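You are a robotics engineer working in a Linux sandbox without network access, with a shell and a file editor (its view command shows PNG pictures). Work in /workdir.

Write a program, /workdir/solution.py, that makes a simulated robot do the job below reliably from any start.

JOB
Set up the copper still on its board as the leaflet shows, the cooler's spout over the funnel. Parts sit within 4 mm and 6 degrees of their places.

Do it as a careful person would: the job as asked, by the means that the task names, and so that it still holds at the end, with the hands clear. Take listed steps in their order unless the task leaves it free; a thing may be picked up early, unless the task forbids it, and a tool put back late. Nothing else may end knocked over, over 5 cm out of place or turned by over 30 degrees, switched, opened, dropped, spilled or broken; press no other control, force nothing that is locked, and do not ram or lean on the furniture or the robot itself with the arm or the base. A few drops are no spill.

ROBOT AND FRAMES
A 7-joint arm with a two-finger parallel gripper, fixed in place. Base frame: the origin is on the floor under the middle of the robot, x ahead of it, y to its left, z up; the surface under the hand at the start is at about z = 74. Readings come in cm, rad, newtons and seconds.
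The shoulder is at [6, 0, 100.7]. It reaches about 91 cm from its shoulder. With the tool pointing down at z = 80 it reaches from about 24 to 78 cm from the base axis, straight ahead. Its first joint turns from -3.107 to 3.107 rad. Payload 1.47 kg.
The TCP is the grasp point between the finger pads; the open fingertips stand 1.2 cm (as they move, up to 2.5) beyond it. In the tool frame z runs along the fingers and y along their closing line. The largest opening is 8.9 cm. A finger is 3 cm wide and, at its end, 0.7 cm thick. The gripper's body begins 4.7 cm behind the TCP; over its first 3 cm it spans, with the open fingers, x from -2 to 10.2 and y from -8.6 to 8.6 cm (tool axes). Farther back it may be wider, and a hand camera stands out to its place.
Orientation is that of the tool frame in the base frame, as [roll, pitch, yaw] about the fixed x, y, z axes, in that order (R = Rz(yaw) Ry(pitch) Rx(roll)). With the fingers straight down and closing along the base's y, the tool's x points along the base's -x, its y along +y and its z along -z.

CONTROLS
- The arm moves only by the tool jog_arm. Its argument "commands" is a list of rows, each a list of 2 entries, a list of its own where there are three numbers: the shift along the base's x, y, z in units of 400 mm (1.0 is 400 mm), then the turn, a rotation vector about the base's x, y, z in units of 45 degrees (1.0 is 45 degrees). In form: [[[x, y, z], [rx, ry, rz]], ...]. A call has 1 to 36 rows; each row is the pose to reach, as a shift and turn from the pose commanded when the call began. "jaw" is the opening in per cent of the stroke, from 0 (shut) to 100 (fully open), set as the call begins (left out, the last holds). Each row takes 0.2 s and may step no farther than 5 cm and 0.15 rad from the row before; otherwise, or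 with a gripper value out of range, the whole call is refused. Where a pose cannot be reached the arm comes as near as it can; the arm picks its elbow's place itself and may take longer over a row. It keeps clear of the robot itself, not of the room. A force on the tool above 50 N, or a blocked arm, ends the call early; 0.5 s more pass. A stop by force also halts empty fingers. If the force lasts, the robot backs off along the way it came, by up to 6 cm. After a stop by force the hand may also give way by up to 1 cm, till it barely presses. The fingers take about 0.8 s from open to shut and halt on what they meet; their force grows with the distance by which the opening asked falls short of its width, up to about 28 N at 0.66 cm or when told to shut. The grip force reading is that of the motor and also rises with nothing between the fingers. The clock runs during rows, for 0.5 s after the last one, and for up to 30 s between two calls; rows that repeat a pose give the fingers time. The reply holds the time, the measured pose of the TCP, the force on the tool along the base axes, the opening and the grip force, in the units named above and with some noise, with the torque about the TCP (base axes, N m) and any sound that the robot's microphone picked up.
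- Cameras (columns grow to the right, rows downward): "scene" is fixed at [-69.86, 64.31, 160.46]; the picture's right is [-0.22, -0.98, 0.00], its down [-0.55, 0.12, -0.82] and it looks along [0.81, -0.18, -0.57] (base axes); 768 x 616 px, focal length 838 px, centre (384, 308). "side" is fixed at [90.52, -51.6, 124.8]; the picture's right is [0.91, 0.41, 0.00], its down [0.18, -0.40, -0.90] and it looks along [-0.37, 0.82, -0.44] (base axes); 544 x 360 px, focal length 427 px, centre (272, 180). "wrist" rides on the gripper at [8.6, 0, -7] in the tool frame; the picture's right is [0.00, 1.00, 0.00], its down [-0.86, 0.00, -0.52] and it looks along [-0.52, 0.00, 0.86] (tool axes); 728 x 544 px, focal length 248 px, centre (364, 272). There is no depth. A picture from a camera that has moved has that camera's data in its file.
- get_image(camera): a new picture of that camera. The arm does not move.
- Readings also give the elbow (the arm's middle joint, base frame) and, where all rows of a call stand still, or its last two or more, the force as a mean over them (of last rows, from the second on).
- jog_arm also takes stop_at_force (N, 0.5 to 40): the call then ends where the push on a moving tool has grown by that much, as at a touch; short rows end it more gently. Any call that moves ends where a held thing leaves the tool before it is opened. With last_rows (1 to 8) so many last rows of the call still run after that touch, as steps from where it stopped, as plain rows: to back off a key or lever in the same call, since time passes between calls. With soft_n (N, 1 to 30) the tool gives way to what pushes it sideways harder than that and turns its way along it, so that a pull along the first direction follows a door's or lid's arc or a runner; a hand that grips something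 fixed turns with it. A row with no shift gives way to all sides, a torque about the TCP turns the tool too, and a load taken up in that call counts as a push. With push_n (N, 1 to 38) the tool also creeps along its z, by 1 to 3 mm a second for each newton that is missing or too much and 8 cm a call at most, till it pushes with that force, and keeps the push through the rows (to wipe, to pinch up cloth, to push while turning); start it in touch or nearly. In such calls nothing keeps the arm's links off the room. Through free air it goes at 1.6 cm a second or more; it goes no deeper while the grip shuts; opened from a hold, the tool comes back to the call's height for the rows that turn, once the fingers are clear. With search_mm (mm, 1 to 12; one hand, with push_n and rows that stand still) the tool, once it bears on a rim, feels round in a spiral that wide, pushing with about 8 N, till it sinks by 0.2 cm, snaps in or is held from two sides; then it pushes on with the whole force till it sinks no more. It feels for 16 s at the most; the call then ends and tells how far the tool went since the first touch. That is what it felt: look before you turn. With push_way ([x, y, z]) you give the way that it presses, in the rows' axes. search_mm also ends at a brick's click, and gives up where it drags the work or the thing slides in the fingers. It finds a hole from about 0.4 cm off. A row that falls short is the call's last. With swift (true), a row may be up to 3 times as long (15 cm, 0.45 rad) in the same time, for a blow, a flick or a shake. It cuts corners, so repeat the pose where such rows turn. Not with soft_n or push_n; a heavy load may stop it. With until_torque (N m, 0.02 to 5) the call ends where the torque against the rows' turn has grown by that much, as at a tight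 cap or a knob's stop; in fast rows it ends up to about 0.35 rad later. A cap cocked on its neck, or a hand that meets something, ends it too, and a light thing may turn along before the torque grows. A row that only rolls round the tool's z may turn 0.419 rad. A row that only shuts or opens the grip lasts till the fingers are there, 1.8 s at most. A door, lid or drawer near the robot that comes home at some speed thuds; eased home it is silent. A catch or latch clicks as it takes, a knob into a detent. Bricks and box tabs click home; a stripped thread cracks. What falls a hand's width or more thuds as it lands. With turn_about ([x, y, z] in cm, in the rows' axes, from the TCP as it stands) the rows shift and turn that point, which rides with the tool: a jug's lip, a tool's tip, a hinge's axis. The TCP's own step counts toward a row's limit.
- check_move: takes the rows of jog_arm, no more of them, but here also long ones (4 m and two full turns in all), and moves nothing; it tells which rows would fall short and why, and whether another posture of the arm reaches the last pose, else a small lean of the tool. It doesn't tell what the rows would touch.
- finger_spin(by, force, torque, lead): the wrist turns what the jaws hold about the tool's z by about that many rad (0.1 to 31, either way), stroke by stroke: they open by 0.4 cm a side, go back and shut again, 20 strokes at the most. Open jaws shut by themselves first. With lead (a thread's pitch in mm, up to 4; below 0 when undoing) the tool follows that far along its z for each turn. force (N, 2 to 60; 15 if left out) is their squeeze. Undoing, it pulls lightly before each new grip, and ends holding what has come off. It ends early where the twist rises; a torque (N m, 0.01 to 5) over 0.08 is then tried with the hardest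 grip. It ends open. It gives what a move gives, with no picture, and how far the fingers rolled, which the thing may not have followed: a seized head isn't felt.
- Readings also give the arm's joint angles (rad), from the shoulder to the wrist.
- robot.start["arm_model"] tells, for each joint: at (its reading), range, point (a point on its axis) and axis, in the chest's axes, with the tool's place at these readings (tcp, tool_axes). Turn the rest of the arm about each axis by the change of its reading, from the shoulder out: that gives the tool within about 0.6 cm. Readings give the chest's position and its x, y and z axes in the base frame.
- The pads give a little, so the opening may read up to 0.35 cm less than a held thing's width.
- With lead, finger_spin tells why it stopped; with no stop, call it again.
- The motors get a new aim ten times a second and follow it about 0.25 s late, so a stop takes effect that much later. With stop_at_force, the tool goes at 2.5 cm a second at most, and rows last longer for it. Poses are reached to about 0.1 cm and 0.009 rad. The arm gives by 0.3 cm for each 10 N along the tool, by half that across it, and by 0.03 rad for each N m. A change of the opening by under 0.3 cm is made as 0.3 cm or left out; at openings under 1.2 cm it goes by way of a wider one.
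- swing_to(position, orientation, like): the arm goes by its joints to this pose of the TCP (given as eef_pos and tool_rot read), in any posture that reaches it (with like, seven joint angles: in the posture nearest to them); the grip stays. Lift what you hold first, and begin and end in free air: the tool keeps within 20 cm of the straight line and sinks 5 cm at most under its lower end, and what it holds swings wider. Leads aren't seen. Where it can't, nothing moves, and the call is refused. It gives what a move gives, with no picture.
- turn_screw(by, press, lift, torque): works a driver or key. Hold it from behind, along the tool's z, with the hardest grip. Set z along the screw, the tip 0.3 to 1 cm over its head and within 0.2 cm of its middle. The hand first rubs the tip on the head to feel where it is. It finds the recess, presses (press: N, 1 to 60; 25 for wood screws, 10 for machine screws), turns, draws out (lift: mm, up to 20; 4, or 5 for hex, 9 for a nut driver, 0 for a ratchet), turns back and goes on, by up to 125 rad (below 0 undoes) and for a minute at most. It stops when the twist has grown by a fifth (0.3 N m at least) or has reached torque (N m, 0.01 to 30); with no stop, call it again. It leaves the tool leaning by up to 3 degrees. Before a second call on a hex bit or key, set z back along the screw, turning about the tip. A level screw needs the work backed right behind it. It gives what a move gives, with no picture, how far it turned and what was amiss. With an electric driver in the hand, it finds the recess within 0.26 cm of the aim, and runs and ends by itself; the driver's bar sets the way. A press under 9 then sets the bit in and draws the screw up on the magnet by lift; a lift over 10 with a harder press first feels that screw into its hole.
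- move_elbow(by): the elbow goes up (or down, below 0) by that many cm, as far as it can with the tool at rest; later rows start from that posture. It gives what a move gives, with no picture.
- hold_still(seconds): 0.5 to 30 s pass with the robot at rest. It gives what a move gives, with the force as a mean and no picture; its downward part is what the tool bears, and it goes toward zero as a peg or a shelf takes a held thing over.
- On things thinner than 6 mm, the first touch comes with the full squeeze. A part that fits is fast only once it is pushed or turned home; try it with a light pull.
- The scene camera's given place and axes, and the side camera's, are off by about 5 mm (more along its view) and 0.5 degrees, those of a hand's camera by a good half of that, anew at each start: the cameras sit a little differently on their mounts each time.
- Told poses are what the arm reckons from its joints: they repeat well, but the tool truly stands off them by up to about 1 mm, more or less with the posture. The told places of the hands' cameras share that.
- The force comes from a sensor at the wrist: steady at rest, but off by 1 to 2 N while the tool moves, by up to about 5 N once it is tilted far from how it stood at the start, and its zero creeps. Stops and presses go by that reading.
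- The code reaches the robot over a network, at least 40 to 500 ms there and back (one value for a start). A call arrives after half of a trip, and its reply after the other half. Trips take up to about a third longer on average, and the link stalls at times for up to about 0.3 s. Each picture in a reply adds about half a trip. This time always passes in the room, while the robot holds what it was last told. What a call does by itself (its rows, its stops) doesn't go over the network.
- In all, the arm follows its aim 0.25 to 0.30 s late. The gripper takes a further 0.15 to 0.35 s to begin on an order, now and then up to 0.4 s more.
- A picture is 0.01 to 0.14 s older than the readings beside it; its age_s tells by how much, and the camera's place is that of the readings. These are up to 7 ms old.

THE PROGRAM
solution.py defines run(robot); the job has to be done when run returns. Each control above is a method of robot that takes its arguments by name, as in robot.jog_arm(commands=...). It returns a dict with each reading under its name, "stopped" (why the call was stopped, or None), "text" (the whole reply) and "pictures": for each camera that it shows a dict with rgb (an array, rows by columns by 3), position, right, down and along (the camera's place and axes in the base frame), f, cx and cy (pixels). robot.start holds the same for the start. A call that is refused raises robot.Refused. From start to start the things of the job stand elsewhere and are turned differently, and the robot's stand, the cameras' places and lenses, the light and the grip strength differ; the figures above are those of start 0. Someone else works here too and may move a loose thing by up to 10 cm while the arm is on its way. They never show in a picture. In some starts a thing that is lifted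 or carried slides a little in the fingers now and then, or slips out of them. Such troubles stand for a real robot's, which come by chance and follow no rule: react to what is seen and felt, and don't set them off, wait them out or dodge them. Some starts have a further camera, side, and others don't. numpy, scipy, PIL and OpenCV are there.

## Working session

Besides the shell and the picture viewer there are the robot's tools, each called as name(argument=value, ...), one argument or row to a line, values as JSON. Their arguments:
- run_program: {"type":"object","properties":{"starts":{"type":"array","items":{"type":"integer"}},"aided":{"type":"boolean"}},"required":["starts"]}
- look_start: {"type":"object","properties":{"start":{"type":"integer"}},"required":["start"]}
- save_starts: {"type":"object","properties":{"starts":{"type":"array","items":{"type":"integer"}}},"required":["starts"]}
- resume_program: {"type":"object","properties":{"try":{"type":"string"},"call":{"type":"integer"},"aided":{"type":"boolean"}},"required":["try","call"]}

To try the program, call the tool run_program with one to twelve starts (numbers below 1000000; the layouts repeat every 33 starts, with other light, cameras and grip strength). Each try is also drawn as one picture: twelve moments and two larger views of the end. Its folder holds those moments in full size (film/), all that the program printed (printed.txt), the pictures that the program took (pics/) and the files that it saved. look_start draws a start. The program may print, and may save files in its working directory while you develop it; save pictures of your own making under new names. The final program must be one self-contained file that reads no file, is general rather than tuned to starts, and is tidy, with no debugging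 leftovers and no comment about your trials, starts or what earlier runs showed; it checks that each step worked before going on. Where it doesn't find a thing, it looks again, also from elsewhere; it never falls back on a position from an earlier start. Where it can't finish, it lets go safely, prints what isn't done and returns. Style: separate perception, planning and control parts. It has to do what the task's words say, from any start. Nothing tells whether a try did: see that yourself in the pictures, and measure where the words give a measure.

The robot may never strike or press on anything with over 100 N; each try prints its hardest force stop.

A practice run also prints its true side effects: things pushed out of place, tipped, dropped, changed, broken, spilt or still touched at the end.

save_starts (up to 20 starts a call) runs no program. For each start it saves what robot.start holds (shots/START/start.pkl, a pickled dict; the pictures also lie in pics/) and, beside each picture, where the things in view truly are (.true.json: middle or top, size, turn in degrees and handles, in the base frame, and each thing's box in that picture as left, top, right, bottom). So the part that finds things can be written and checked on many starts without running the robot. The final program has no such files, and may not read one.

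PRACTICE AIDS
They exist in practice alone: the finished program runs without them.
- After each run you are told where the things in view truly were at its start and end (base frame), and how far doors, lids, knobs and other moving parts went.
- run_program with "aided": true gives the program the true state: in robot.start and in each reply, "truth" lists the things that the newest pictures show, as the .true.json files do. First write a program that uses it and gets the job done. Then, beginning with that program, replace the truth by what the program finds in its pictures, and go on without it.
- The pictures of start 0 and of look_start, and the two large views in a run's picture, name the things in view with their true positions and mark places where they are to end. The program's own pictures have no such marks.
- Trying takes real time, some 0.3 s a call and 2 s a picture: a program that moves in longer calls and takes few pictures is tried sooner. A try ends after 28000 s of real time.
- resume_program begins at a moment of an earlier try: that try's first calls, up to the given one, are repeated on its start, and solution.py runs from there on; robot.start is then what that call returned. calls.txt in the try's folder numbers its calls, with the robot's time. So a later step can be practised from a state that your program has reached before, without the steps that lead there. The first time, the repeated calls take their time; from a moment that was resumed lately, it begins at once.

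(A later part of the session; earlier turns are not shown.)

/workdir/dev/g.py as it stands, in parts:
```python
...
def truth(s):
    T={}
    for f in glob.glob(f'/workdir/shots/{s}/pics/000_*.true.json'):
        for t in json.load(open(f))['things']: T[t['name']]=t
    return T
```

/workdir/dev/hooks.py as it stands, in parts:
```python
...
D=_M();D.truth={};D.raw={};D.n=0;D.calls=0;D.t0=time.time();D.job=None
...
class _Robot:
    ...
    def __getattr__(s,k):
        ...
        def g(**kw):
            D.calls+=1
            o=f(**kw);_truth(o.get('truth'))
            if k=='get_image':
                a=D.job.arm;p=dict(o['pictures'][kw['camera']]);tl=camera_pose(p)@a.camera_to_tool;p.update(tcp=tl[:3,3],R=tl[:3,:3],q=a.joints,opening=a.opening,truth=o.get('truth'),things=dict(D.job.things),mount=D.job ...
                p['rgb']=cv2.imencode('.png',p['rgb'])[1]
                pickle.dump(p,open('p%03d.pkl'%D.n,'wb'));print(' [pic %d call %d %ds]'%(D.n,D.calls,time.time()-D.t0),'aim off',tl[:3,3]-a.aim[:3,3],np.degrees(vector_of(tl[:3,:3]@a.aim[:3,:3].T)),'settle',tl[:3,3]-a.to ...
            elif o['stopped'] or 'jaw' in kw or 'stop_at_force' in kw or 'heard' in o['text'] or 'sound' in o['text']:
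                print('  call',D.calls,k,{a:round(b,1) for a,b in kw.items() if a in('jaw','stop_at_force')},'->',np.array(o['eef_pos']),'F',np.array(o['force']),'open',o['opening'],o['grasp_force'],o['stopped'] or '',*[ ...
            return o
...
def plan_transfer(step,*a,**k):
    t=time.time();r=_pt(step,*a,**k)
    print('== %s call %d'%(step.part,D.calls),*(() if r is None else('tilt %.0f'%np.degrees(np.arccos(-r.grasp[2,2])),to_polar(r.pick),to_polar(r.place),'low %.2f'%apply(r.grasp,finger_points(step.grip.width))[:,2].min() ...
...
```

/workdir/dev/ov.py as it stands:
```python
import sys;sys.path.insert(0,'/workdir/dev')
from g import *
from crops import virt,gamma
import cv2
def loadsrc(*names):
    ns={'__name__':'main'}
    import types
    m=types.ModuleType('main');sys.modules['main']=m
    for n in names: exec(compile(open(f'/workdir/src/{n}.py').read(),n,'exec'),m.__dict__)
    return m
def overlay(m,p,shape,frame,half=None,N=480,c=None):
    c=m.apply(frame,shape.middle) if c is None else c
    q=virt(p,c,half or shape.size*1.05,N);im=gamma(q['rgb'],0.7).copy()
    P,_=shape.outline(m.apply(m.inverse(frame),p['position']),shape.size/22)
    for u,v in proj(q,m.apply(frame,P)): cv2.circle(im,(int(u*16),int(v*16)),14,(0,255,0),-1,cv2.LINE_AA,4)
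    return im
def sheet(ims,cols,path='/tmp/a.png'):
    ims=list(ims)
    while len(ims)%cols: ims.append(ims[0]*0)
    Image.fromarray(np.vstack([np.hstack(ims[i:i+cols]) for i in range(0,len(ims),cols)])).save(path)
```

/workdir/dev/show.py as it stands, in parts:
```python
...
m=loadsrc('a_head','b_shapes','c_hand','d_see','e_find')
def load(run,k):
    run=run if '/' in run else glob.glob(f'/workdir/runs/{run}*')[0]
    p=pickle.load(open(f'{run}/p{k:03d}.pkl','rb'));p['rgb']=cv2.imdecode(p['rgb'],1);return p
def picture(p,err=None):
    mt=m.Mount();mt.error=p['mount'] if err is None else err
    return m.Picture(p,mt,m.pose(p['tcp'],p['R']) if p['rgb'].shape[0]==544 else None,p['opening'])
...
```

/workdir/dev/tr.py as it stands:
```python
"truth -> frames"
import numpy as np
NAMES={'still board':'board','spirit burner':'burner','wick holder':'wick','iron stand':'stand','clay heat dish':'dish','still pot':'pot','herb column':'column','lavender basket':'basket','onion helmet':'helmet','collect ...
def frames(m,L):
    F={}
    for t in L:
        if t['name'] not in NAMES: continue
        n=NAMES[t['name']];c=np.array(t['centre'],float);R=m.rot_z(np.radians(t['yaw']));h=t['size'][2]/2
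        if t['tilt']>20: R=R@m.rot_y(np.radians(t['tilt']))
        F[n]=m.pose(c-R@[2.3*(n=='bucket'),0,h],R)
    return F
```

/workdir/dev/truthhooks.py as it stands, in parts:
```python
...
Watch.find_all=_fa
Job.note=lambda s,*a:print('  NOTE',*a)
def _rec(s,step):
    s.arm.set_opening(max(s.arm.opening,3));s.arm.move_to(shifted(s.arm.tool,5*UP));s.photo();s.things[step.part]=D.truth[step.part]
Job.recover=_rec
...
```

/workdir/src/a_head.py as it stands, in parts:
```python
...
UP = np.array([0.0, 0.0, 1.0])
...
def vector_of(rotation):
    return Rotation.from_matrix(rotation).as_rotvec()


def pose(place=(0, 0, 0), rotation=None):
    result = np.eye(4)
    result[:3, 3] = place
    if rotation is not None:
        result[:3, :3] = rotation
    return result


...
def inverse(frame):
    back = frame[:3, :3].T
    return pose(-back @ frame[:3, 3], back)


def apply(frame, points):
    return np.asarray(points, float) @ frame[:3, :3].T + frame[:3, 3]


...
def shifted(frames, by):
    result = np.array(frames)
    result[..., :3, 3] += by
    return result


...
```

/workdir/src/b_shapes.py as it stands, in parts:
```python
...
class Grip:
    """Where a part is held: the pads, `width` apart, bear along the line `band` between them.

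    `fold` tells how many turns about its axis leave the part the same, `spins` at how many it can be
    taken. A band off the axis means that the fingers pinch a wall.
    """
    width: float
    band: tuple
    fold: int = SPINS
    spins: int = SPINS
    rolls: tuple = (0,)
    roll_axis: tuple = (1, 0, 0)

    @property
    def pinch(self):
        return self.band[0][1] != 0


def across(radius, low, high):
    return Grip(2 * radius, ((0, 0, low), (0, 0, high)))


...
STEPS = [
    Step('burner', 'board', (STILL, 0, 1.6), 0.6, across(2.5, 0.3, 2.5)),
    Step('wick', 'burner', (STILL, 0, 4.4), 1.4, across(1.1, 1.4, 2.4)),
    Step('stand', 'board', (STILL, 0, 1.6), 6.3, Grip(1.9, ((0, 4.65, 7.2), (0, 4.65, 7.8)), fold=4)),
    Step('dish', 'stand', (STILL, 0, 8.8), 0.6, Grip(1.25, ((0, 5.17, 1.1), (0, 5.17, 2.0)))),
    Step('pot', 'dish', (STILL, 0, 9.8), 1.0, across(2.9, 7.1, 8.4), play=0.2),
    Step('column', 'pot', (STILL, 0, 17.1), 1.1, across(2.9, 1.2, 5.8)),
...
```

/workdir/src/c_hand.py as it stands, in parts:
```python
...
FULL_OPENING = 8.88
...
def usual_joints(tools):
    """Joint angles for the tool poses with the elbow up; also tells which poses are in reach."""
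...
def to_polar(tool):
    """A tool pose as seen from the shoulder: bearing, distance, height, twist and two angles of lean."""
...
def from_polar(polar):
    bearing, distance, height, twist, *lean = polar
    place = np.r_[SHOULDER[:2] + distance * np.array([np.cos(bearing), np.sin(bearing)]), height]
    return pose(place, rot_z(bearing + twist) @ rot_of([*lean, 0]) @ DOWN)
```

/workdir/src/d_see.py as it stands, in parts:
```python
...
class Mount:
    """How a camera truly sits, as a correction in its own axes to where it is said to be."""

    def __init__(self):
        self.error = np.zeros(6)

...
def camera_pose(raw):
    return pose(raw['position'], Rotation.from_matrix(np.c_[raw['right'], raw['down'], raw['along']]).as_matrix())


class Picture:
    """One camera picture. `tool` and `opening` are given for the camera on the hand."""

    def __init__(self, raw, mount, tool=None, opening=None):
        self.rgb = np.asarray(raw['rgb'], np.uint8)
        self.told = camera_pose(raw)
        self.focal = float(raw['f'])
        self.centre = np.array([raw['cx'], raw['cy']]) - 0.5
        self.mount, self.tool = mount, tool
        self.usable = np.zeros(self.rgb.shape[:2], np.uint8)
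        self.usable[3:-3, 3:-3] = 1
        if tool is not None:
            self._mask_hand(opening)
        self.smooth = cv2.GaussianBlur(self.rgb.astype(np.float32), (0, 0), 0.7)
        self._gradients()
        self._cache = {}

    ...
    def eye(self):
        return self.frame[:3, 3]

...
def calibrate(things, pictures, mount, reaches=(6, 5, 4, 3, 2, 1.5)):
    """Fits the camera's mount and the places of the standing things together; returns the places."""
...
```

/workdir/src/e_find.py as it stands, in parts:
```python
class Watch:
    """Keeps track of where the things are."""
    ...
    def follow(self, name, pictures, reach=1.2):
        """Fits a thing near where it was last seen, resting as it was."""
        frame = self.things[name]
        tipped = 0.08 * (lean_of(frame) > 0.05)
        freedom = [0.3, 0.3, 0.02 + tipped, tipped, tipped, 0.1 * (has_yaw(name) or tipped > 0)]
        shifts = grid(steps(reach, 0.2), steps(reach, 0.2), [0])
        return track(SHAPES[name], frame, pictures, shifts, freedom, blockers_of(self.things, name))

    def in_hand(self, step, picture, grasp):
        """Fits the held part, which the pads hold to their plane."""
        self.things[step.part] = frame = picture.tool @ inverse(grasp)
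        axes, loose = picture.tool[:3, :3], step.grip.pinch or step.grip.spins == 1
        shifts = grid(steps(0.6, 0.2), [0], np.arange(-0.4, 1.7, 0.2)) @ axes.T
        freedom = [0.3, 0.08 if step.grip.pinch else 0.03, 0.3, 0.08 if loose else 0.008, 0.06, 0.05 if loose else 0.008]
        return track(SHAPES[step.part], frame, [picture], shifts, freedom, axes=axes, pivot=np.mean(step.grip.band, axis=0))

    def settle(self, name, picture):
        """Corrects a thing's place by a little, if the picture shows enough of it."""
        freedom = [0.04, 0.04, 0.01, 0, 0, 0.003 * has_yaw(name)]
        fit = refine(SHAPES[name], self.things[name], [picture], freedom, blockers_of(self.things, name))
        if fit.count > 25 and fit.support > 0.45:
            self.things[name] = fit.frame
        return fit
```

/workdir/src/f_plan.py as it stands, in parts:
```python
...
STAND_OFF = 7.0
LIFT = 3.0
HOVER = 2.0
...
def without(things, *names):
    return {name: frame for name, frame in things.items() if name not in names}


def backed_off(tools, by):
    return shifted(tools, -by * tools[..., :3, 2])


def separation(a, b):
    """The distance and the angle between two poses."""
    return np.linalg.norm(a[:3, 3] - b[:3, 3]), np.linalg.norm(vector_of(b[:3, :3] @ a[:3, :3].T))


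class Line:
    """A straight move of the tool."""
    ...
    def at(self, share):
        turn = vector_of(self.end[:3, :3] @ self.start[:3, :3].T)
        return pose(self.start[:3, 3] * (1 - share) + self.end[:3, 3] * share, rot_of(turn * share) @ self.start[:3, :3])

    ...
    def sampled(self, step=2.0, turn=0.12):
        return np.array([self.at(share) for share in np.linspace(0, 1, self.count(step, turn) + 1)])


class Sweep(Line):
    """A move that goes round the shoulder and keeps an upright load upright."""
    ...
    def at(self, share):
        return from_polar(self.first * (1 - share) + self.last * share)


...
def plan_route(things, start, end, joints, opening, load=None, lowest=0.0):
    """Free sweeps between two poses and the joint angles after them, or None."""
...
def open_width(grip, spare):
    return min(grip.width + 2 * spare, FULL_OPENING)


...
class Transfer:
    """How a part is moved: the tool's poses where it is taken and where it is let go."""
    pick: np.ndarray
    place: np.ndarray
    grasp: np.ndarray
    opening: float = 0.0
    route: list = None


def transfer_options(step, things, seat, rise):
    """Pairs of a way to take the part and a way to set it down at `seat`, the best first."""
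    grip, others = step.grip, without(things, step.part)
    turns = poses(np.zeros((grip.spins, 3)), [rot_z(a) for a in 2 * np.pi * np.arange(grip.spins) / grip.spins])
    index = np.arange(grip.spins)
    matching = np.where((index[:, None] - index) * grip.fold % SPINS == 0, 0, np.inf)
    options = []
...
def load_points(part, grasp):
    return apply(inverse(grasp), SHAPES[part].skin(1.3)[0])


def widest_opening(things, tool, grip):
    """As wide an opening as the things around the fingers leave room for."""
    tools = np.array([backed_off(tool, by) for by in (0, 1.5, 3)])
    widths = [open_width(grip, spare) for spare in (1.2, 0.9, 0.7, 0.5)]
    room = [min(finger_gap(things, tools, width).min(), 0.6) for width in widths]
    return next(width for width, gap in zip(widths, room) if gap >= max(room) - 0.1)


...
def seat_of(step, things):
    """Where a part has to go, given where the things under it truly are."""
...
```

```bash
cd /workdir && cut -c1-170 runs/009_start5/printed.txt | grep -v '^   [a-z]* err' | head -90
```

```text
 [pic 0 call 4 8s] aim off [ 0.04 -0.15  0.01] [-0.17  0.04  0.08] settle [ 0.03 -0.08  0.02]
 [pic 1 call 6 12s] aim off [ 0.05 -0.05  0.05] [-0.01 -0.14  0.04] settle [ 0.12 -0.07  0.04]
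 [pic 2 call 8 17s] aim off [ 0.05 -0.04  0.02] [-0.3   0.15  0.32] settle [ 0.13 -0.03  0.03]
 [pic 3 call 10 19s] aim off [ 0.01 -0.12  0.02] [-0.06  0.08  0.26] settle [ 0.14 -0.04  0.04]
 [pic 4 call 12 24s] aim off [ 0.01 -0.1   0.03] [ 0.3  -0.11  0.3 ] settle [ 0.09 -0.04  0.03]
 [pic 5 call 14 31s] aim off [ 0.04 -0.01 -0.06] [ 0.23  0.21 -0.05] settle [ 0.08  0.03 -0.03]
 [pic 6 call 16 39s] aim off [ 0.   -0.16 -0.02] [-0.25  0.01  0.08] settle [ 0.03 -0.09 -0.02]
mount [ 0.42  0.24 -0.45] [ 0.3  -0.22  0.19]
   cradle 
LEAN 20 [0.   6.11 3.24] [ 0.   -0.34 -0.94] lowest 0.3091516560183951
  call 17 jog_arm {'jaw': 22.5} -> [ 52.22 -12.89  95.  ] F [ 0.   0.  -0.2] open 2.0 0.1 
route [-0.04 -0.09  0.02] [0.16 0.12 0.2 ]
 [pic 7 call 20 54s] aim off [ 0.11 -0.08  0.02] [0.06 0.25 0.14] settle [0.15 0.   0.  ]
  follow dish sup 0.92 n 367 moved [0.06 0.04 0.03] 0.0deg doubt [0.01 0.01 0.01] err [ 0.06 -0.09  0.03] lean 0.0/0
held [-0.04 -0.09  0.04] [0.16 0.12 0.2 ]
near [-0.08 -0.07 -0.01] [0.16 0.12 0.2 ]
  call 23 jog_arm {'stop_at_force': 3} -> [45.7  36.96 77.28] F [ 0.   0.2 -0.2] open 2.0 0.0 
there [-0.03 -0.06  0.01] [0.16 0.12 0.2 ]
  call 24 jog_arm {'jaw': 0.0} -> [45.71 36.97 77.28] F [0.2 0.1 0.1] open 1.07 28.1 
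shut [-0.02 -0.05  0.01] [0.16 0.12 0.26]
 [pic 8 call 26 68s] aim off [0.03 0.   0.03] [-0.06  0.2   0.12] settle [ 0.14 -0.01  0.01]
LIFTED [49.2, 32.3, 78.2] 8 1.04 [0.0, 0.2, -1.9] [0.04, 0.06, 0.0]
 [pic 9 call 30 79s] aim off [ 0.1  -0.03 -0.01] [-0.05  0.2   0.13] settle [0.12 0.   0.  ]
SHAKEN [49.3, 32.3, 78.0] 10 1.04
  call 31 jog_arm {'stop_at_force': 4.0} -> [45.67 36.96 78.59] F [ 0.1  0.  -1.7] open 1.04 28.0 stopped in row 12: the force on the tool changed by as much as was asked
  call 32 jog_arm {'jaw': 22.5} -> [45.67 36.97 78.61] F [ 0.   0.1 -0.4] open 1.96 0.1 
 [pic 10 call 34 89s] aim off [0.1  0.02 0.11] [ 0.45  0.33 -0.05] settle [0.08 0.01 0.  ]
LEAN 28 [0.   6.41 3.01] [ 0.   -0.47 -0.88] lowest 0.0032682493138618263
  call 35 jog_arm {'jaw': 22.5} -> [44.22 38.9  85.22] F [ 0.1  0.2 -0.2] open 1.96 0.0 
route [0.02 0.01 0.06] [0.51 0.38 0.03]
 [pic 11 call 39 96s] aim off [0.15 0.02 0.05] [0.41 0.53 0.01] settle [ 0.13  0.01 -0.01]
  follow dish sup 0.91 n 350 moved [0.04 0.   0.01] 0.0deg doubt [0.01 0.01 0.01] err [0.04 0.   0.04] lean 0.0/0
held [-0.    0.03  0.09] [0.67 0.36 0.14]
near [ 0.06 -0.01 -0.  ] [0.6  0.45 0.14]
  call 42 jog_arm {'stop_at_force': 3} -> [45.41 37.49 77.09] F [ 0.1  0.  -0.3] open 1.96 0.1 
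there [ 0.01 -0.04  0.04] [0.6  0.45 0.14]
  call 43 jog_arm {'jaw': 0.0} -> [45.45 37.48 77.17] F [ 1.  -0.6  1.5] open 1.04 28.2 
shut [ 0.05 -0.05  0.12] [0.51 0.38 0.14]
 [pic 12 call 45 111s] aim off [0.11 0.06 0.14] [0.3  0.52 0.09] settle [0.12 0.03 0.04]
LIFTED [49.2, 32.6, 78.9] 1 1.04 [0.0, 0.2, -1.7] [0.03, 0.07, -0.01]
 [pic 13 call 49 124s] aim off [ 0.14 -0.01  0.07] [0.28 0.53 0.11] settle [0.11 0.01 0.03]
SHAKEN [49.2, 32.5, 78.8] 1 1.04
  call 50 jog_arm {'stop_at_force': 4.0} -> [45.42 37.61 77.26] F [-0.2  0.   1.7] open 1.04 28.1 
  call 51 jog_arm {'jaw': 22.5} -> [45.38 37.54 77.08] F [ 0.1  0.2 -0.2] open 1.96 0.1 
 [pic 14 call 53 135s] aim off [ 0.15 -0.    0.09] [0.3  0.39 0.04] settle [ 0.14  0.02 -0.01]
LEAN 12 [0.   5.78 3.43] [ 0.   -0.21 -0.98] lowest 0.631011942037377
  call 54 jog_arm {'jaw': 22.5} -> [43.46 40.14 83.33] F [ 0.1  0.1 -0.5] open 1.96 0.0 
route [0.01 0.02 0.05] [ 0.22  0.17 -0.03]
 [pic 15 call 58 142s] aim off [0.14 0.01 0.06] [ 0.13  0.37 -0.04] settle [ 0.13 -0.01  0.01]
  follow dish sup 0.95 n 374 moved [ 0.08 -0.04  0.01] 0.0deg doubt [0.01 0.01 0.01] err [ 0.08 -0.04  0.04] lean 0.0/0
held [0.01 0.02 0.08] [0.31 0.24 0.09]
near [0.01 0.   0.04] [ 0.15  0.26 -0.03]
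  call 61 jog_arm {'stop_at_force': 3} -> [45.79 37.15 77.52] F [ 0.1 -0.1 -0.1] open 1.96 0.1 
there [-0.   -0.03  0.05] [ 0.22  0.17 -0.03]
  call 62 jog_arm {'jaw': 0.0} -> [45.79 37.17 77.53] F [0.3 0.  0. ] open 1.0 27.9 
shut [-0.   -0.01  0.06] [0.22 0.17 0.09]
 [pic 16 call 64 155s] aim off [0.2  0.03 0.06] [ 0.28  0.45 -0.04] settle [ 0.16 -0.01  0.02]
LIFTED [49.2, 32.8, 77.8] 12 0.93 [0.1, 0.1, -1.6] [0.04, 0.07, 0.0]
 [pic 17 call 68 167s] aim off [0.17 0.02 0.08] [ 0.27  0.45 -0.02] settle [ 0.17 -0.02  0.03]
SHAKEN [49.2, 32.8, 77.8] 12 0.93
  call 69 jog_arm {'stop_at_force': 4.0} -> [45.84 37.19 77.73] F [-0.1 -0.1  0.4] open 0.89 28.0 stopped in row 14: the force on the tool changed by as much as was asked
  call 70 jog_arm {'jaw': 22.5} -> [45.85 37.19 77.73] F [ 0.   0.  -0.1] open 2.0 0.1 
 [pic 18 call 72 177s] aim off [0.06 0.02 0.02] [-0.09  0.11 -0.07] settle [0.14 0.01 0.01]
LEAN in [0.   0.   2.79] [ 0.  0. -1.] lowest 0.8389848700718447
  call 73 jog_arm {'jaw': 74.3} -> [44.92 38.32 84.57] F [ 0.1  0.1 -0.2] open 6.59 0.0 
route [-0.03  0.   -0.05] [0.16 0.12 0.04]
 [pic 19 call 77 184s] aim off [ 0.12 -0.   -0.03] [ 0.05  0.21 -0.  ] settle [ 0.15 -0.    0.02]
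  follow dish sup 0.95 n 450 moved [ 0.11 -0.07  0.01] 0.0deg doubt [0.01 0.01 0.01] err [ 0.11 -0.07  0.06] lean 0.0/0
held [-0.04  0.   -0.04] [0.23 0.03 0.04]
near [-0.06  0.01 -0.02] [0.16 0.12 0.04]
  call 80 jog_arm {'stop_at_force': 3} -> [49.34 32.56 76.96] F [0.  0.1 0.4] open 6.59 0.3 stopped in row 14: the force on the tool changed by as much as was asked; the 
there [0. 0. 0.] [0. 0. 0.]
  call 81 jog_arm {'jaw': 100.0} -> [49.33 32.56 76.98] F [-0.1 -0.1  0.5] open 8.84 0.0 
shut [-0.01  0.    0.02] [0. 0. 0.]
 [pic 20 call 83 196s] aim off [ 0.19 -0.03 -0.01] [-0.02  0.13 -0.08] settle [ 0.14 -0.02 -0.  ]
LIFTED [49.3, 32.6, 75.0] 0 8.88 [-0.1, -0.2, -0.2] [0.03, 0.0, 0.0]
 [pic 21 call 87 203s] aim off [ 0.12 -0.05  0.02] [-0.03  0.12 -0.07] settle [ 0.12 -0.01  0.01]
SHAKEN [49.3, 32.6, 75.0] 0 8.88
  call 88 jog_arm {'stop_at_force': 4.0} -> [49.38 32.56 77.04] F [-0.6 -0.4  2.4] open 8.88 0.2 
  call 89 jog_arm {'jaw': 74.3} -> [49.36 32.57 76.98] F [0.4 0.1 0.5] open 6.59 0.4 
 [pic 22 call 91 211s] aim off [ 0.14 -0.01  0.04] [-0.02  0.06 -0.06] settle [ 0.15 -0.01  0.01]
```

```bash
cd /workdir && cat > /tmp/t.py <<'E'
import sys,time;sys.path.insert(0,'/workdir/dev')
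from show import *
from scipy.spatial.transform import Rotation as Rt
np.set_printoptions(suppress=True,linewidth=200,precision=3)
def fit(L,tag):
    A=np.vstack([np.c_[p['R'],np.eye(3)] for p in L]);b=np.concatenate([p['position']-p['tcp'] for p in L])
    x=np.linalg.solve(A.T@A+np.diag([0,0,0,1e-3,1e-3,1e-2]),A.T@b);print(tag,len(L),x,'res',np.std((A@x-b).reshape(-1,3),0),'f',L[0]['f'],'along',np.mean([p['R'].T@p['along'] for p in L],0))
fit([load('008',k) for k in range(50)],'008')
for d in ['005_start0','006_start8']+[os.path.basename(x) for x in glob.glob('runs/007*')][:6]:
    L=[pickle.load(open(f,'rb')) for f in sorted(glob.glob(f'runs/{d}/p0*.pkl'))];fit([p for p in L if p['rgb'].shape[0]==544],d)
X=[]
for s in range(33):
    r=pickle.load(open(f'shots/{s}/start.pkl','rb'));R=Rt.from_euler('xyz',r['tool_rot']).as_matrix();X.append(R.T@(np.array(r['pictures']['wrist']['position'])-r['eef_pos']))
print(np.mean(X,0),np.std(X,0),X[5],X[0],X[8])
E
OMP_NUM_THREADS=1 python3 /tmp/t.py
```

```text
008 50 [ 8.624  0.001 -6.966  0.098 -0.027 -0.04 ] res [0.017 0.015 0.017] f 247.9 along [-0.518 -0.001  0.855]
005_start0 55 [ 8.619 -0.005 -6.999  0.036 -0.13  -0.099] res [0.024 0.032 0.055] f 247.9 along [-0.517  0.     0.856]
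006_start8 17 [ 8.638  0.009 -6.925 -0.109  0.092 -0.014] res [0.033 0.021 0.053] f 247.9 along [-0.517 -0.     0.856]
007_start37 8 [ 8.65  -0.007 -7.057 -0.011 -0.102 -0.12 ] res [0.018 0.024 0.02 ] f 247.9 along [-0.517  0.001  0.856]
007_start50 8 [ 8.627  0.018 -7.07  -0.1    0.004 -0.164] res [0.058 0.029 0.025] f 247.9 along [-0.516 -0.     0.857]
007_start59 8 [ 8.614  0.01  -7.007 -0.061 -0.074 -0.099] res [0.023 0.018 0.014] f 247.9 along [-0.517 -0.001  0.856]
007_start57 8 [ 8.616  0.    -6.993 -0.101  0.025 -0.07 ] res [0.019 0.023 0.026] f 247.9 along [-0.517 -0.     0.856]
007_start56 8 [ 8.623  0.    -6.972  0.016  0.093 -0.007] res [0.017 0.035 0.048] f 247.9 along [-0.515 -0.     0.857]
007_start58 8 [ 8.632  0.003 -7.044  0.012  0.092 -0.115] res [0.036 0.034 0.023] f 247.9 along [-0.517  0.001  0.856]
[ 8.623  0.003 -6.923] [0.083 0.08  0.021] [ 8.55  -0.019 -6.94 ] [ 8.59  -0.097 -6.92 ] [ 8.7    0.081 -6.91 ]
```

```bash
cd /workdir
python3 - <<'E'
s=open('/workdir/src/d_see.py').read()
s=s.replace('''    """One camera picture. `tool` and `opening` are given for the camera on the hand."""

    def __init__(self, raw, mount, tool=None, opening=None):''','''    """One camera picture. `tool` and `opening` are given for the camera on the hand."""

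    def __init__(self, raw, mount, tool=None, opening=None):''')
s=s.replace("self.told = camera_pose(raw)","self.told = camera_pose(raw) if tool is None else tool @ mount.nominal")
s=s.replace('''    def __init__(self):
        self.error = np.zeros(6)''','''    def __init__(self, nominal=None):
        self.nominal = nominal
        self.error = np.zeros(6)''')
open('/workdir/src/d_see.py','w').write(s)
s=open('/workdir/src/e_find.py').read()
s=s.replace('''    def __init__(self):
        self.mount = Mount()''','''    def __init__(self, tool, raw):
        self.mount = Mount(inverse(tool) @ camera_pose(raw))''')
open('/workdir/src/e_find.py','w').write(s)
s=open('/workdir/src/b_shapes.py').read()
s=s.replace("Grip(1.25, ((0, 5.17, 1.1), (0, 5.17, 2.0)))","Grip(1.15, ((0, 5.1, 0.88), (0, 5.62, 1.9)), rolls=(-0.47,), deeper=0.5)")
s=s.replace("    roll_axis: tuple = (1, 0, 0)\n","    roll_axis: tuple = (1, 0, 0)\n    deeper: float = 0.0\n")
s=s.replace("taken. A band off the axis means that the fingers pinch a wall.","taken, `rolls` how the hand may lean sideways. A band off the axis means that the fingers pinch a\n    wall. With `deeper`, they go on by up to that much, until they touch.")
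s=s.replace("across(2.9, 7.1, 8.4)","across(2.95, 7.1, 8.4)")
open('/workdir/src/b_shapes.py','w').write(s)
s=open('/workdir/dev/hooks.py').read()
s=s.replace("tl=camera_pose(p)@a.camera_to_tool;p.update(tcp=tl[:3,3],R=tl[:3,:3],","p.update(nominal=D.job.watch.mount.nominal,tcp=a.tool[:3,3],R=a.tool[:3,:3],")
s=s.replace(",'aim off',tl[:3,3]-a.aim[:3,3],np.degrees(vector_of(tl[:3,:3]@a.aim[:3,:3].T)),'settle',tl[:3,3]-a.tool[:3,3])",")")
s=s.replace("o['stopped'] or '',","(o['stopped'] or '')[:60],")
open('/workdir/dev/hooks.py','w').write(s)
s=open('/workdir/dev/show.py').read()
s=s.replace("mt=m.Mount();mt.error","mt=m.Mount(p['nominal'] if 'nominal' in p else m.inverse(m.pose(p['tcp'],p['R']))@m.camera_pose(p));mt.error")
open('/workdir/dev/show.py','w').write(s)
s=open('/workdir/dev/truthhooks.py').read()
s=s.replace("    s.arm.set_opening(max(s.arm.opening,3));s.arm.move_to(shifted(s.arm.tool,5*UP));s.photo();s.things[step.part]=D.truth[step.part]","    s.photo();raise SystemExit")
open('/workdir/dev/truthhooks.py','w').write(s)
s=open('/workdir/src/f_plan.py').read()
s=s.replace('''    widths = [open_width(grip, spare) for spare in (1.2, 0.9, 0.7, 0.5)]''','''    widths = [open_width(grip, spare) for spare in ((0.45,) if grip.deeper else (1.2, 0.9, 0.7, 0.5))]''')
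open('/workdir/src/f_plan.py','w').write(s)
E
cat > src/g_control.py <<'E'


# ======================================================================================
# Control
# ======================================================================================

TOUCH = 4.0
ROWS_PER_CALL = 36


class Setback(Exception):
    """A move did not do what it was meant to do."""


class Arm:
    """The robot's controls, in poses and cm."""

    def __init__(self, robot):
        self.robot, self.reading = robot, robot.start

    @property
    def tool(self):
        return pose(self.reading['eef_pos'], Rotation.from_euler('xyz', self.reading['tool_rot']).as_matrix())

    @property
    def joints(self):
        return np.array(self.reading['joint angles'])

    @property
    def opening(self):
        return self.reading['opening']

    def jog(self, tools, opening=None, **options):
        """Passes through the poses, one to a row; returns why it stopped early, if it did."""
        if opening is not None:
            options['jaw'] = float(np.clip(100 * opening / FULL_OPENING, 0, 100))
        for first in range(0, len(tools), ROWS_PER_CALL):
            now = self.tool
            rows = [[((tool[:3, 3] - now[:3, 3]) / 40).tolist(), (vector_of(tool[:3, :3] @ now[:3, :3].T) / (np.pi / 4)).tolist()]
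                    for tool in tools[first:first + ROWS_PER_CALL]]
            self.reading = self.robot.jog_arm(commands=rows, **options)
            if self.reading['stopped']:
                return self.reading['stopped']
        return None

    def glide(self, legs, step=4.4, turn=0.13, opening=None):
        """Runs along the legs, slowing down at the ends of each."""
        calls = [[]]
        for leg in legs:
            count = leg.count(step, turn) + 2
            speeds = np.minimum(1, 0.35 * np.minimum(np.arange(count) + 1, count - np.arange(count)))
            if calls[-1] and len(calls[-1]) + count > ROWS_PER_CALL:
                calls.append([])
            calls[-1] += [leg.at(share) for share in np.cumsum(speeds) / speeds.sum()]
        for tools in calls:
            stopped = self.jog(tools or [self.tool], opening)
            if stopped or (tools and separation(self.tool, tools[-1])[0] > 1.0):
                raise Setback(f'the arm did not get through ({stopped})')

    def move_to(self, tool, step=2.0):
        self.glide([Line(self.tool, tool)], step, 0.08)

    def feel_along(self, marks, force=TOUCH):
        """Goes through (pose, step) marks until it touches something; tells why it stopped on the way."""
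        starts = [self.tool] + [tool for tool, _ in marks]
        tools = [row for start, (end, step) in zip(starts, marks) for row in Line(start, end).sampled(step, 0.03)[1:]]
        return self.jog(tools, stop_at_force=force)

    def swing_to(self, tool):
        """Goes to a pose in free air with the elbow up and the wrist untwisted."""
        angles = Rotation.from_matrix(tool[:3, :3]).as_euler('xyz')
        self.reading = self.robot.swing_to(position=tool[:3, 3].tolist(), orientation=angles.tolist(),
                                           like=usual_joints(tool[None])[0][0].tolist())

    def set_opening(self, opening):
        self.jog([self.tool], opening)

    def photo(self, mount):
        return Picture(self.robot.get_image(camera='wrist')['pictures']['wrist'], mount, self.tool, self.opening)


class Job:
    """Builds the still, step by step."""

    def __init__(self, robot):
        self.arm = Arm(robot)
        self.watch = Watch(self.arm.tool, robot.start['pictures']['wrist'])

    @property
    def things(self):
        return self.watch.things

    def photo(self):
        return self.arm.photo(self.watch.mount)

    def travel(self, goal, things, load=None, lowest=0.0):
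        way = plan_route(things, self.arm.tool, goal, self.arm.joints, self.arm.opening, load, lowest)
        if way is None:
            raise Setback('there is no free way')
        self.arm.glide(way[0], *(() if load is None else (3.2, 0.11)))

    def survey(self):
        arm = self.arm
        arm.move_to(shifted(arm.tool, UP * max(0, 107 - arm.tool[2, 3])), 4.0)
        bearing = to_polar(arm.tool)[0]
        arm.swing_to(from_polar([bearing, 48, 107, 0, 0, -0.5]))
        middle = self.watch.board_bearing()
        side = 1 if bearing < middle else -1
        pictures = []
        for offset, distance in ((-0.65, 54), (0, 54), (0.65, 54), (0.5, 36), (-0.5, 36)):
            arm.glide([Sweep(arm.tool, from_polar([middle + side * offset, distance, 104, 0, 0, -0.42]))])
            pictures.append(self.photo())
        self.watch.find_all(pictures)
        for twist in (1.9, -1.9):
            self.travel(from_polar([middle, 48, 95, twist, 0, 0]), self.things)
            pictures.append(self.photo())
        self.watch.things = calibrate(self.things, pictures, self.watch.mount)

    def take(self, step, seat, rise):
        """Takes a part so that it can be set down at `seat`; returns the transfer."""
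        arm, part, grip = self.arm, step.part, step.grip
        transfer = plan_transfer(step, self.things, seat, rise, arm.tool, arm.joints)
        if transfer is None:
            raise Setback(f'the {part} cannot be reached')
        arm.glide(transfer.route, opening=transfer.opening)
        sighting = self.watch.follow(part, [self.photo()])
        if sighting.support < 0.35:
            raise Setback(f'the {part} has moved')
        self.things[part] = sighting.frame
        pick = sighting.frame @ transfer.grasp
        arm.feel_along([(backed_off(pick, 4.5), 0.5), (backed_off(pick, 0.6), 0.5), (backed_off(pick, -grip.deeper), 0.2)])
        if (arm.tool[:3, 3] - pick[:3, 3]) @ pick[:3, 2] < -0.3:
            arm.move_to(backed_off(pick, STAND_OFF))
            raise Setback(f'something is in the way of the {part}')
        if grip.deeper:
            arm.move_to(shifted(arm.tool, 0.08 * UP))
        transfer.regrasp(inverse(sighting.frame) @ arm.tool)
        arm.set_opening(0)
        if abs(arm.opening - grip.width + 0.1) > 0.6:
            arm.set_opening(transfer.opening)
            arm.move_to(backed_off(pick, STAND_OFF))
            raise Setback(f'the fingers missed the {part}')
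        arm.move_to(shifted(arm.tool, LIFT * UP), 1.0)
        return transfer

    def line_up(self, step, transfer, rise):
        """Looks at the held part and its seat until it hangs right over it."""
        arm = self.arm
        for _ in range(3):
            picture = self.photo()
            sighting = self.watch.in_hand(step, picture, transfer.grasp)
            spin = inverse(seat_of(step, self.things))[:3, :3] @ transfer.goal[:3, :3]
            if sighting.support > 0.3:
                self.things[step.part] = sighting.frame
                transfer.grasp = inverse(sighting.frame) @ picture.tool
            for base in ('helmet', 'coil') if step.part == 'pipe' else (step.base,):
                self.watch.settle(base, picture)
            transfer.place = seat_of(step, self.things) @ pose(rotation=spin) @ transfer.grasp
            hover = shifted(transfer.place, rise * UP)
            distance, angle = separation(arm.tool, hover)
            if distance < 0.6 and angle < 0.06:
                break
            arm.move_to(hover)

    def install(self, step):
        arm, part, rise = self.arm, step.part, step.entry + HOVER
        transfer = self.take(step, seat_of(step, self.things), rise)
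        others = without(self.things, part)
        self.travel(shifted(transfer.place, rise * UP), others, load_points(part, transfer.grasp))
        self.line_up(step, transfer, rise)
        place = transfer.place
        arm.feel_along([(shifted(place, (rise - 0.8) * UP), 0.4), (shifted(place, (step.entry + 0.3) * UP), 0.4),
                        (shifted(place, 0.4 * UP), 0.15 + 0.03 * step.entry), (shifted(place, -0.8 * UP), 0.12)], 3.0)
        self.things[part] = arm.tool @ inverse(transfer.grasp)
        self.note('touch', part, arm.tool[:3, 3] - place[:3, 3])
        arm.set_opening(widest_opening(others, arm.tool, step.grip))
        arm.move_to(backed_off(arm.tool, STAND_OFF), 1.6)
        picture = self.photo()
        self.things[part] = pose(self.things[part][:3, 3], transfer.goal[:3, :3])
        self.things[part] = self.watch.follow(part, [picture], 0.4).frame
        self.note('placed', part, apply(inverse(self.things['board']), self.things[part][:3, 3]) - step.place)

    def run(self):
        self.survey()
        for step in STEPS:
            for _ in range(3):
                try:
                    self.install(step)
                    break
                except Setback as setback:
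                    print(setback)
                    self.recover(step)


def run(robot):
    Job(robot).run()
E
python3 - <<'E'
s=open('/workdir/src/f_plan.py').read()
s=s.replace('''    route: list = None
''','''    route: list = None

    @property
    def goal(self):
        return self.place @ inverse(self.grasp)

    def regrasp(self, grasp):
        self.place, self.grasp = self.goal @ grasp, grasp
''')
open('/workdir/src/f_plan.py','w').write(s)
s=open('/workdir/dev/truthhooks.py').read()
s=s.replace("Job.note=lambda s,*a:print('  NOTE',*a)","""def _note(s,what,part,*a):
    x=()
    if what=='placed' and part in D.truth: x=('TRUE',apply(inverse(D.truth['board']),D.truth[part][:3,3]),D.raw[part]['tilt'],D.raw[part]['foot_top_z'])
    print('  NOTE',what,part,*a,*x)
Job.note=_note""")
open('/workdir/dev/truthhooks.py','w').write(s)
E
./build.sh dev/hooks.py dev/truthhooks.py; OMP_NUM_THREADS=1 python3 dev/tplan.py 5 | cut -c1-150
```

```text
burner 0 [ 0.01 36.4  77.41 -0.76  0.    0.  ] [-0.03 50.52 79.01  0.03  0.    0.  ] low 1.15 7.4 0.9
wick 0 [ 0.37 60.21 78.25 -0.04  0.    0.  ] [-0.03 50.52 82.7   0.03  0.    0.  ] low 1.8 4.6 5.1
stand 0 [ 0.11 69.27 82.1   0.4   0.    0.  ] [ 0.06 49.39 83.7   0.2   0.    0.  ] low 5.6 4.3 0.2
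dish 27 [ 0.56 58.57 77.52  0.84  0.47 -0.  ] [-0.11 55.39 86.32  0.89  0.47 -0.  ] low 0.72 2.05 1.1
pot 0 [ 0.34 34.54 83.3  -0.13  0.    0.  ] [-0.03 50.52 93.1   0.03  0.    0.  ] low 7.2 8.3 0.2
column 0 [-0.28 33.96 79.52  0.07  0.    0.  ] [-0.03 50.52 96.62  0.03  0.    0.  ] low 3.4 8.2 0.4
basket 0 [-0.49 40.39 81.   -0.02  0.    0.  ] [-0.03 50.52 99.75  0.03  0.    0.  ] low 4.5 3.8 1.0
helmet 0 [-0.64 46.3  82.44  0.05  0.    0.  ] [ -0.03  50.52 104.24   0.03   0.     0.  ] low 5.95 4.699999999999999 0.3
flask 0 [-0.74 37.02 80.74  0.13  0.    0.  ] [-0.53 58.59 82.34  0.01  0.    0.  ] low 4.25 4.8 0.2
funnel 0 [ 0.05 23.33 77.99  0.07  0.    0.  ] [-0.53 58.59 83.69  0.01  0.    0.  ] low 1.65 6.800000000000001 0.7
pedestal 10 [-0.61 72.95 82.59 -0.05  0.   -0.17] [-0.39 54.7  84.19 -0.13  0.   -0.17] low 6.81 8.88 0.6
bucket 0 [-0.74 57.39 82.93  0.09  0.    0.  ] [-0.32 55.39 93.13 -0.2   0.    0.  ] low 6.45 3.2 0.3
coil 0 [-0.96 43.58 85.99  0.1   0.    0.  ] [-0.39 54.69 97.29 -0.13  0.    0.  ] low 9.5 4.699999999999999 0.5
pipe 0 [-0.93 69.88 85.01 -2.21  0.    0.  ] [ -0.21  51.61 106.46  -1.36   0.     0.  ] low 8.06 3.5999999999999996 0.3
thermometer 0 [-0.58 32.42 77.76 -0.05  0.    0.  ] [ -0.03  50.52 108.71  -1.02   0.     0.  ] low 1.35 5.6 0.5
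5 12 dish:27 pede:10
```

```bash
cd /workdir; ls; wc -l src/*.py dev/*.py
```

```text
build.sh
dev
pics
runs
shots
solution.py
src
start0
  332 src/a_head.py
  151 src/b_shapes.py
  145 src/c_hand.py
  250 src/d_see.py
   32 src/e_find.py
  285 src/f_plan.py
  196 src/g_control.py
   48 dev/cal0.py
   29 dev/cal8.py
   27 dev/crops.py
   75 dev/ex.py
   26 dev/g.py
   46 dev/hooks.py
   20 dev/ov.py
   72 dev/prof.py
   14 dev/rectv.py
   33 dev/show.py
   55 dev/smap.py
   22 dev/tplan.py
   11 dev/tr.py
   17 dev/truthhooks.py
   31 dev/x_dish.py
 1917 total
```

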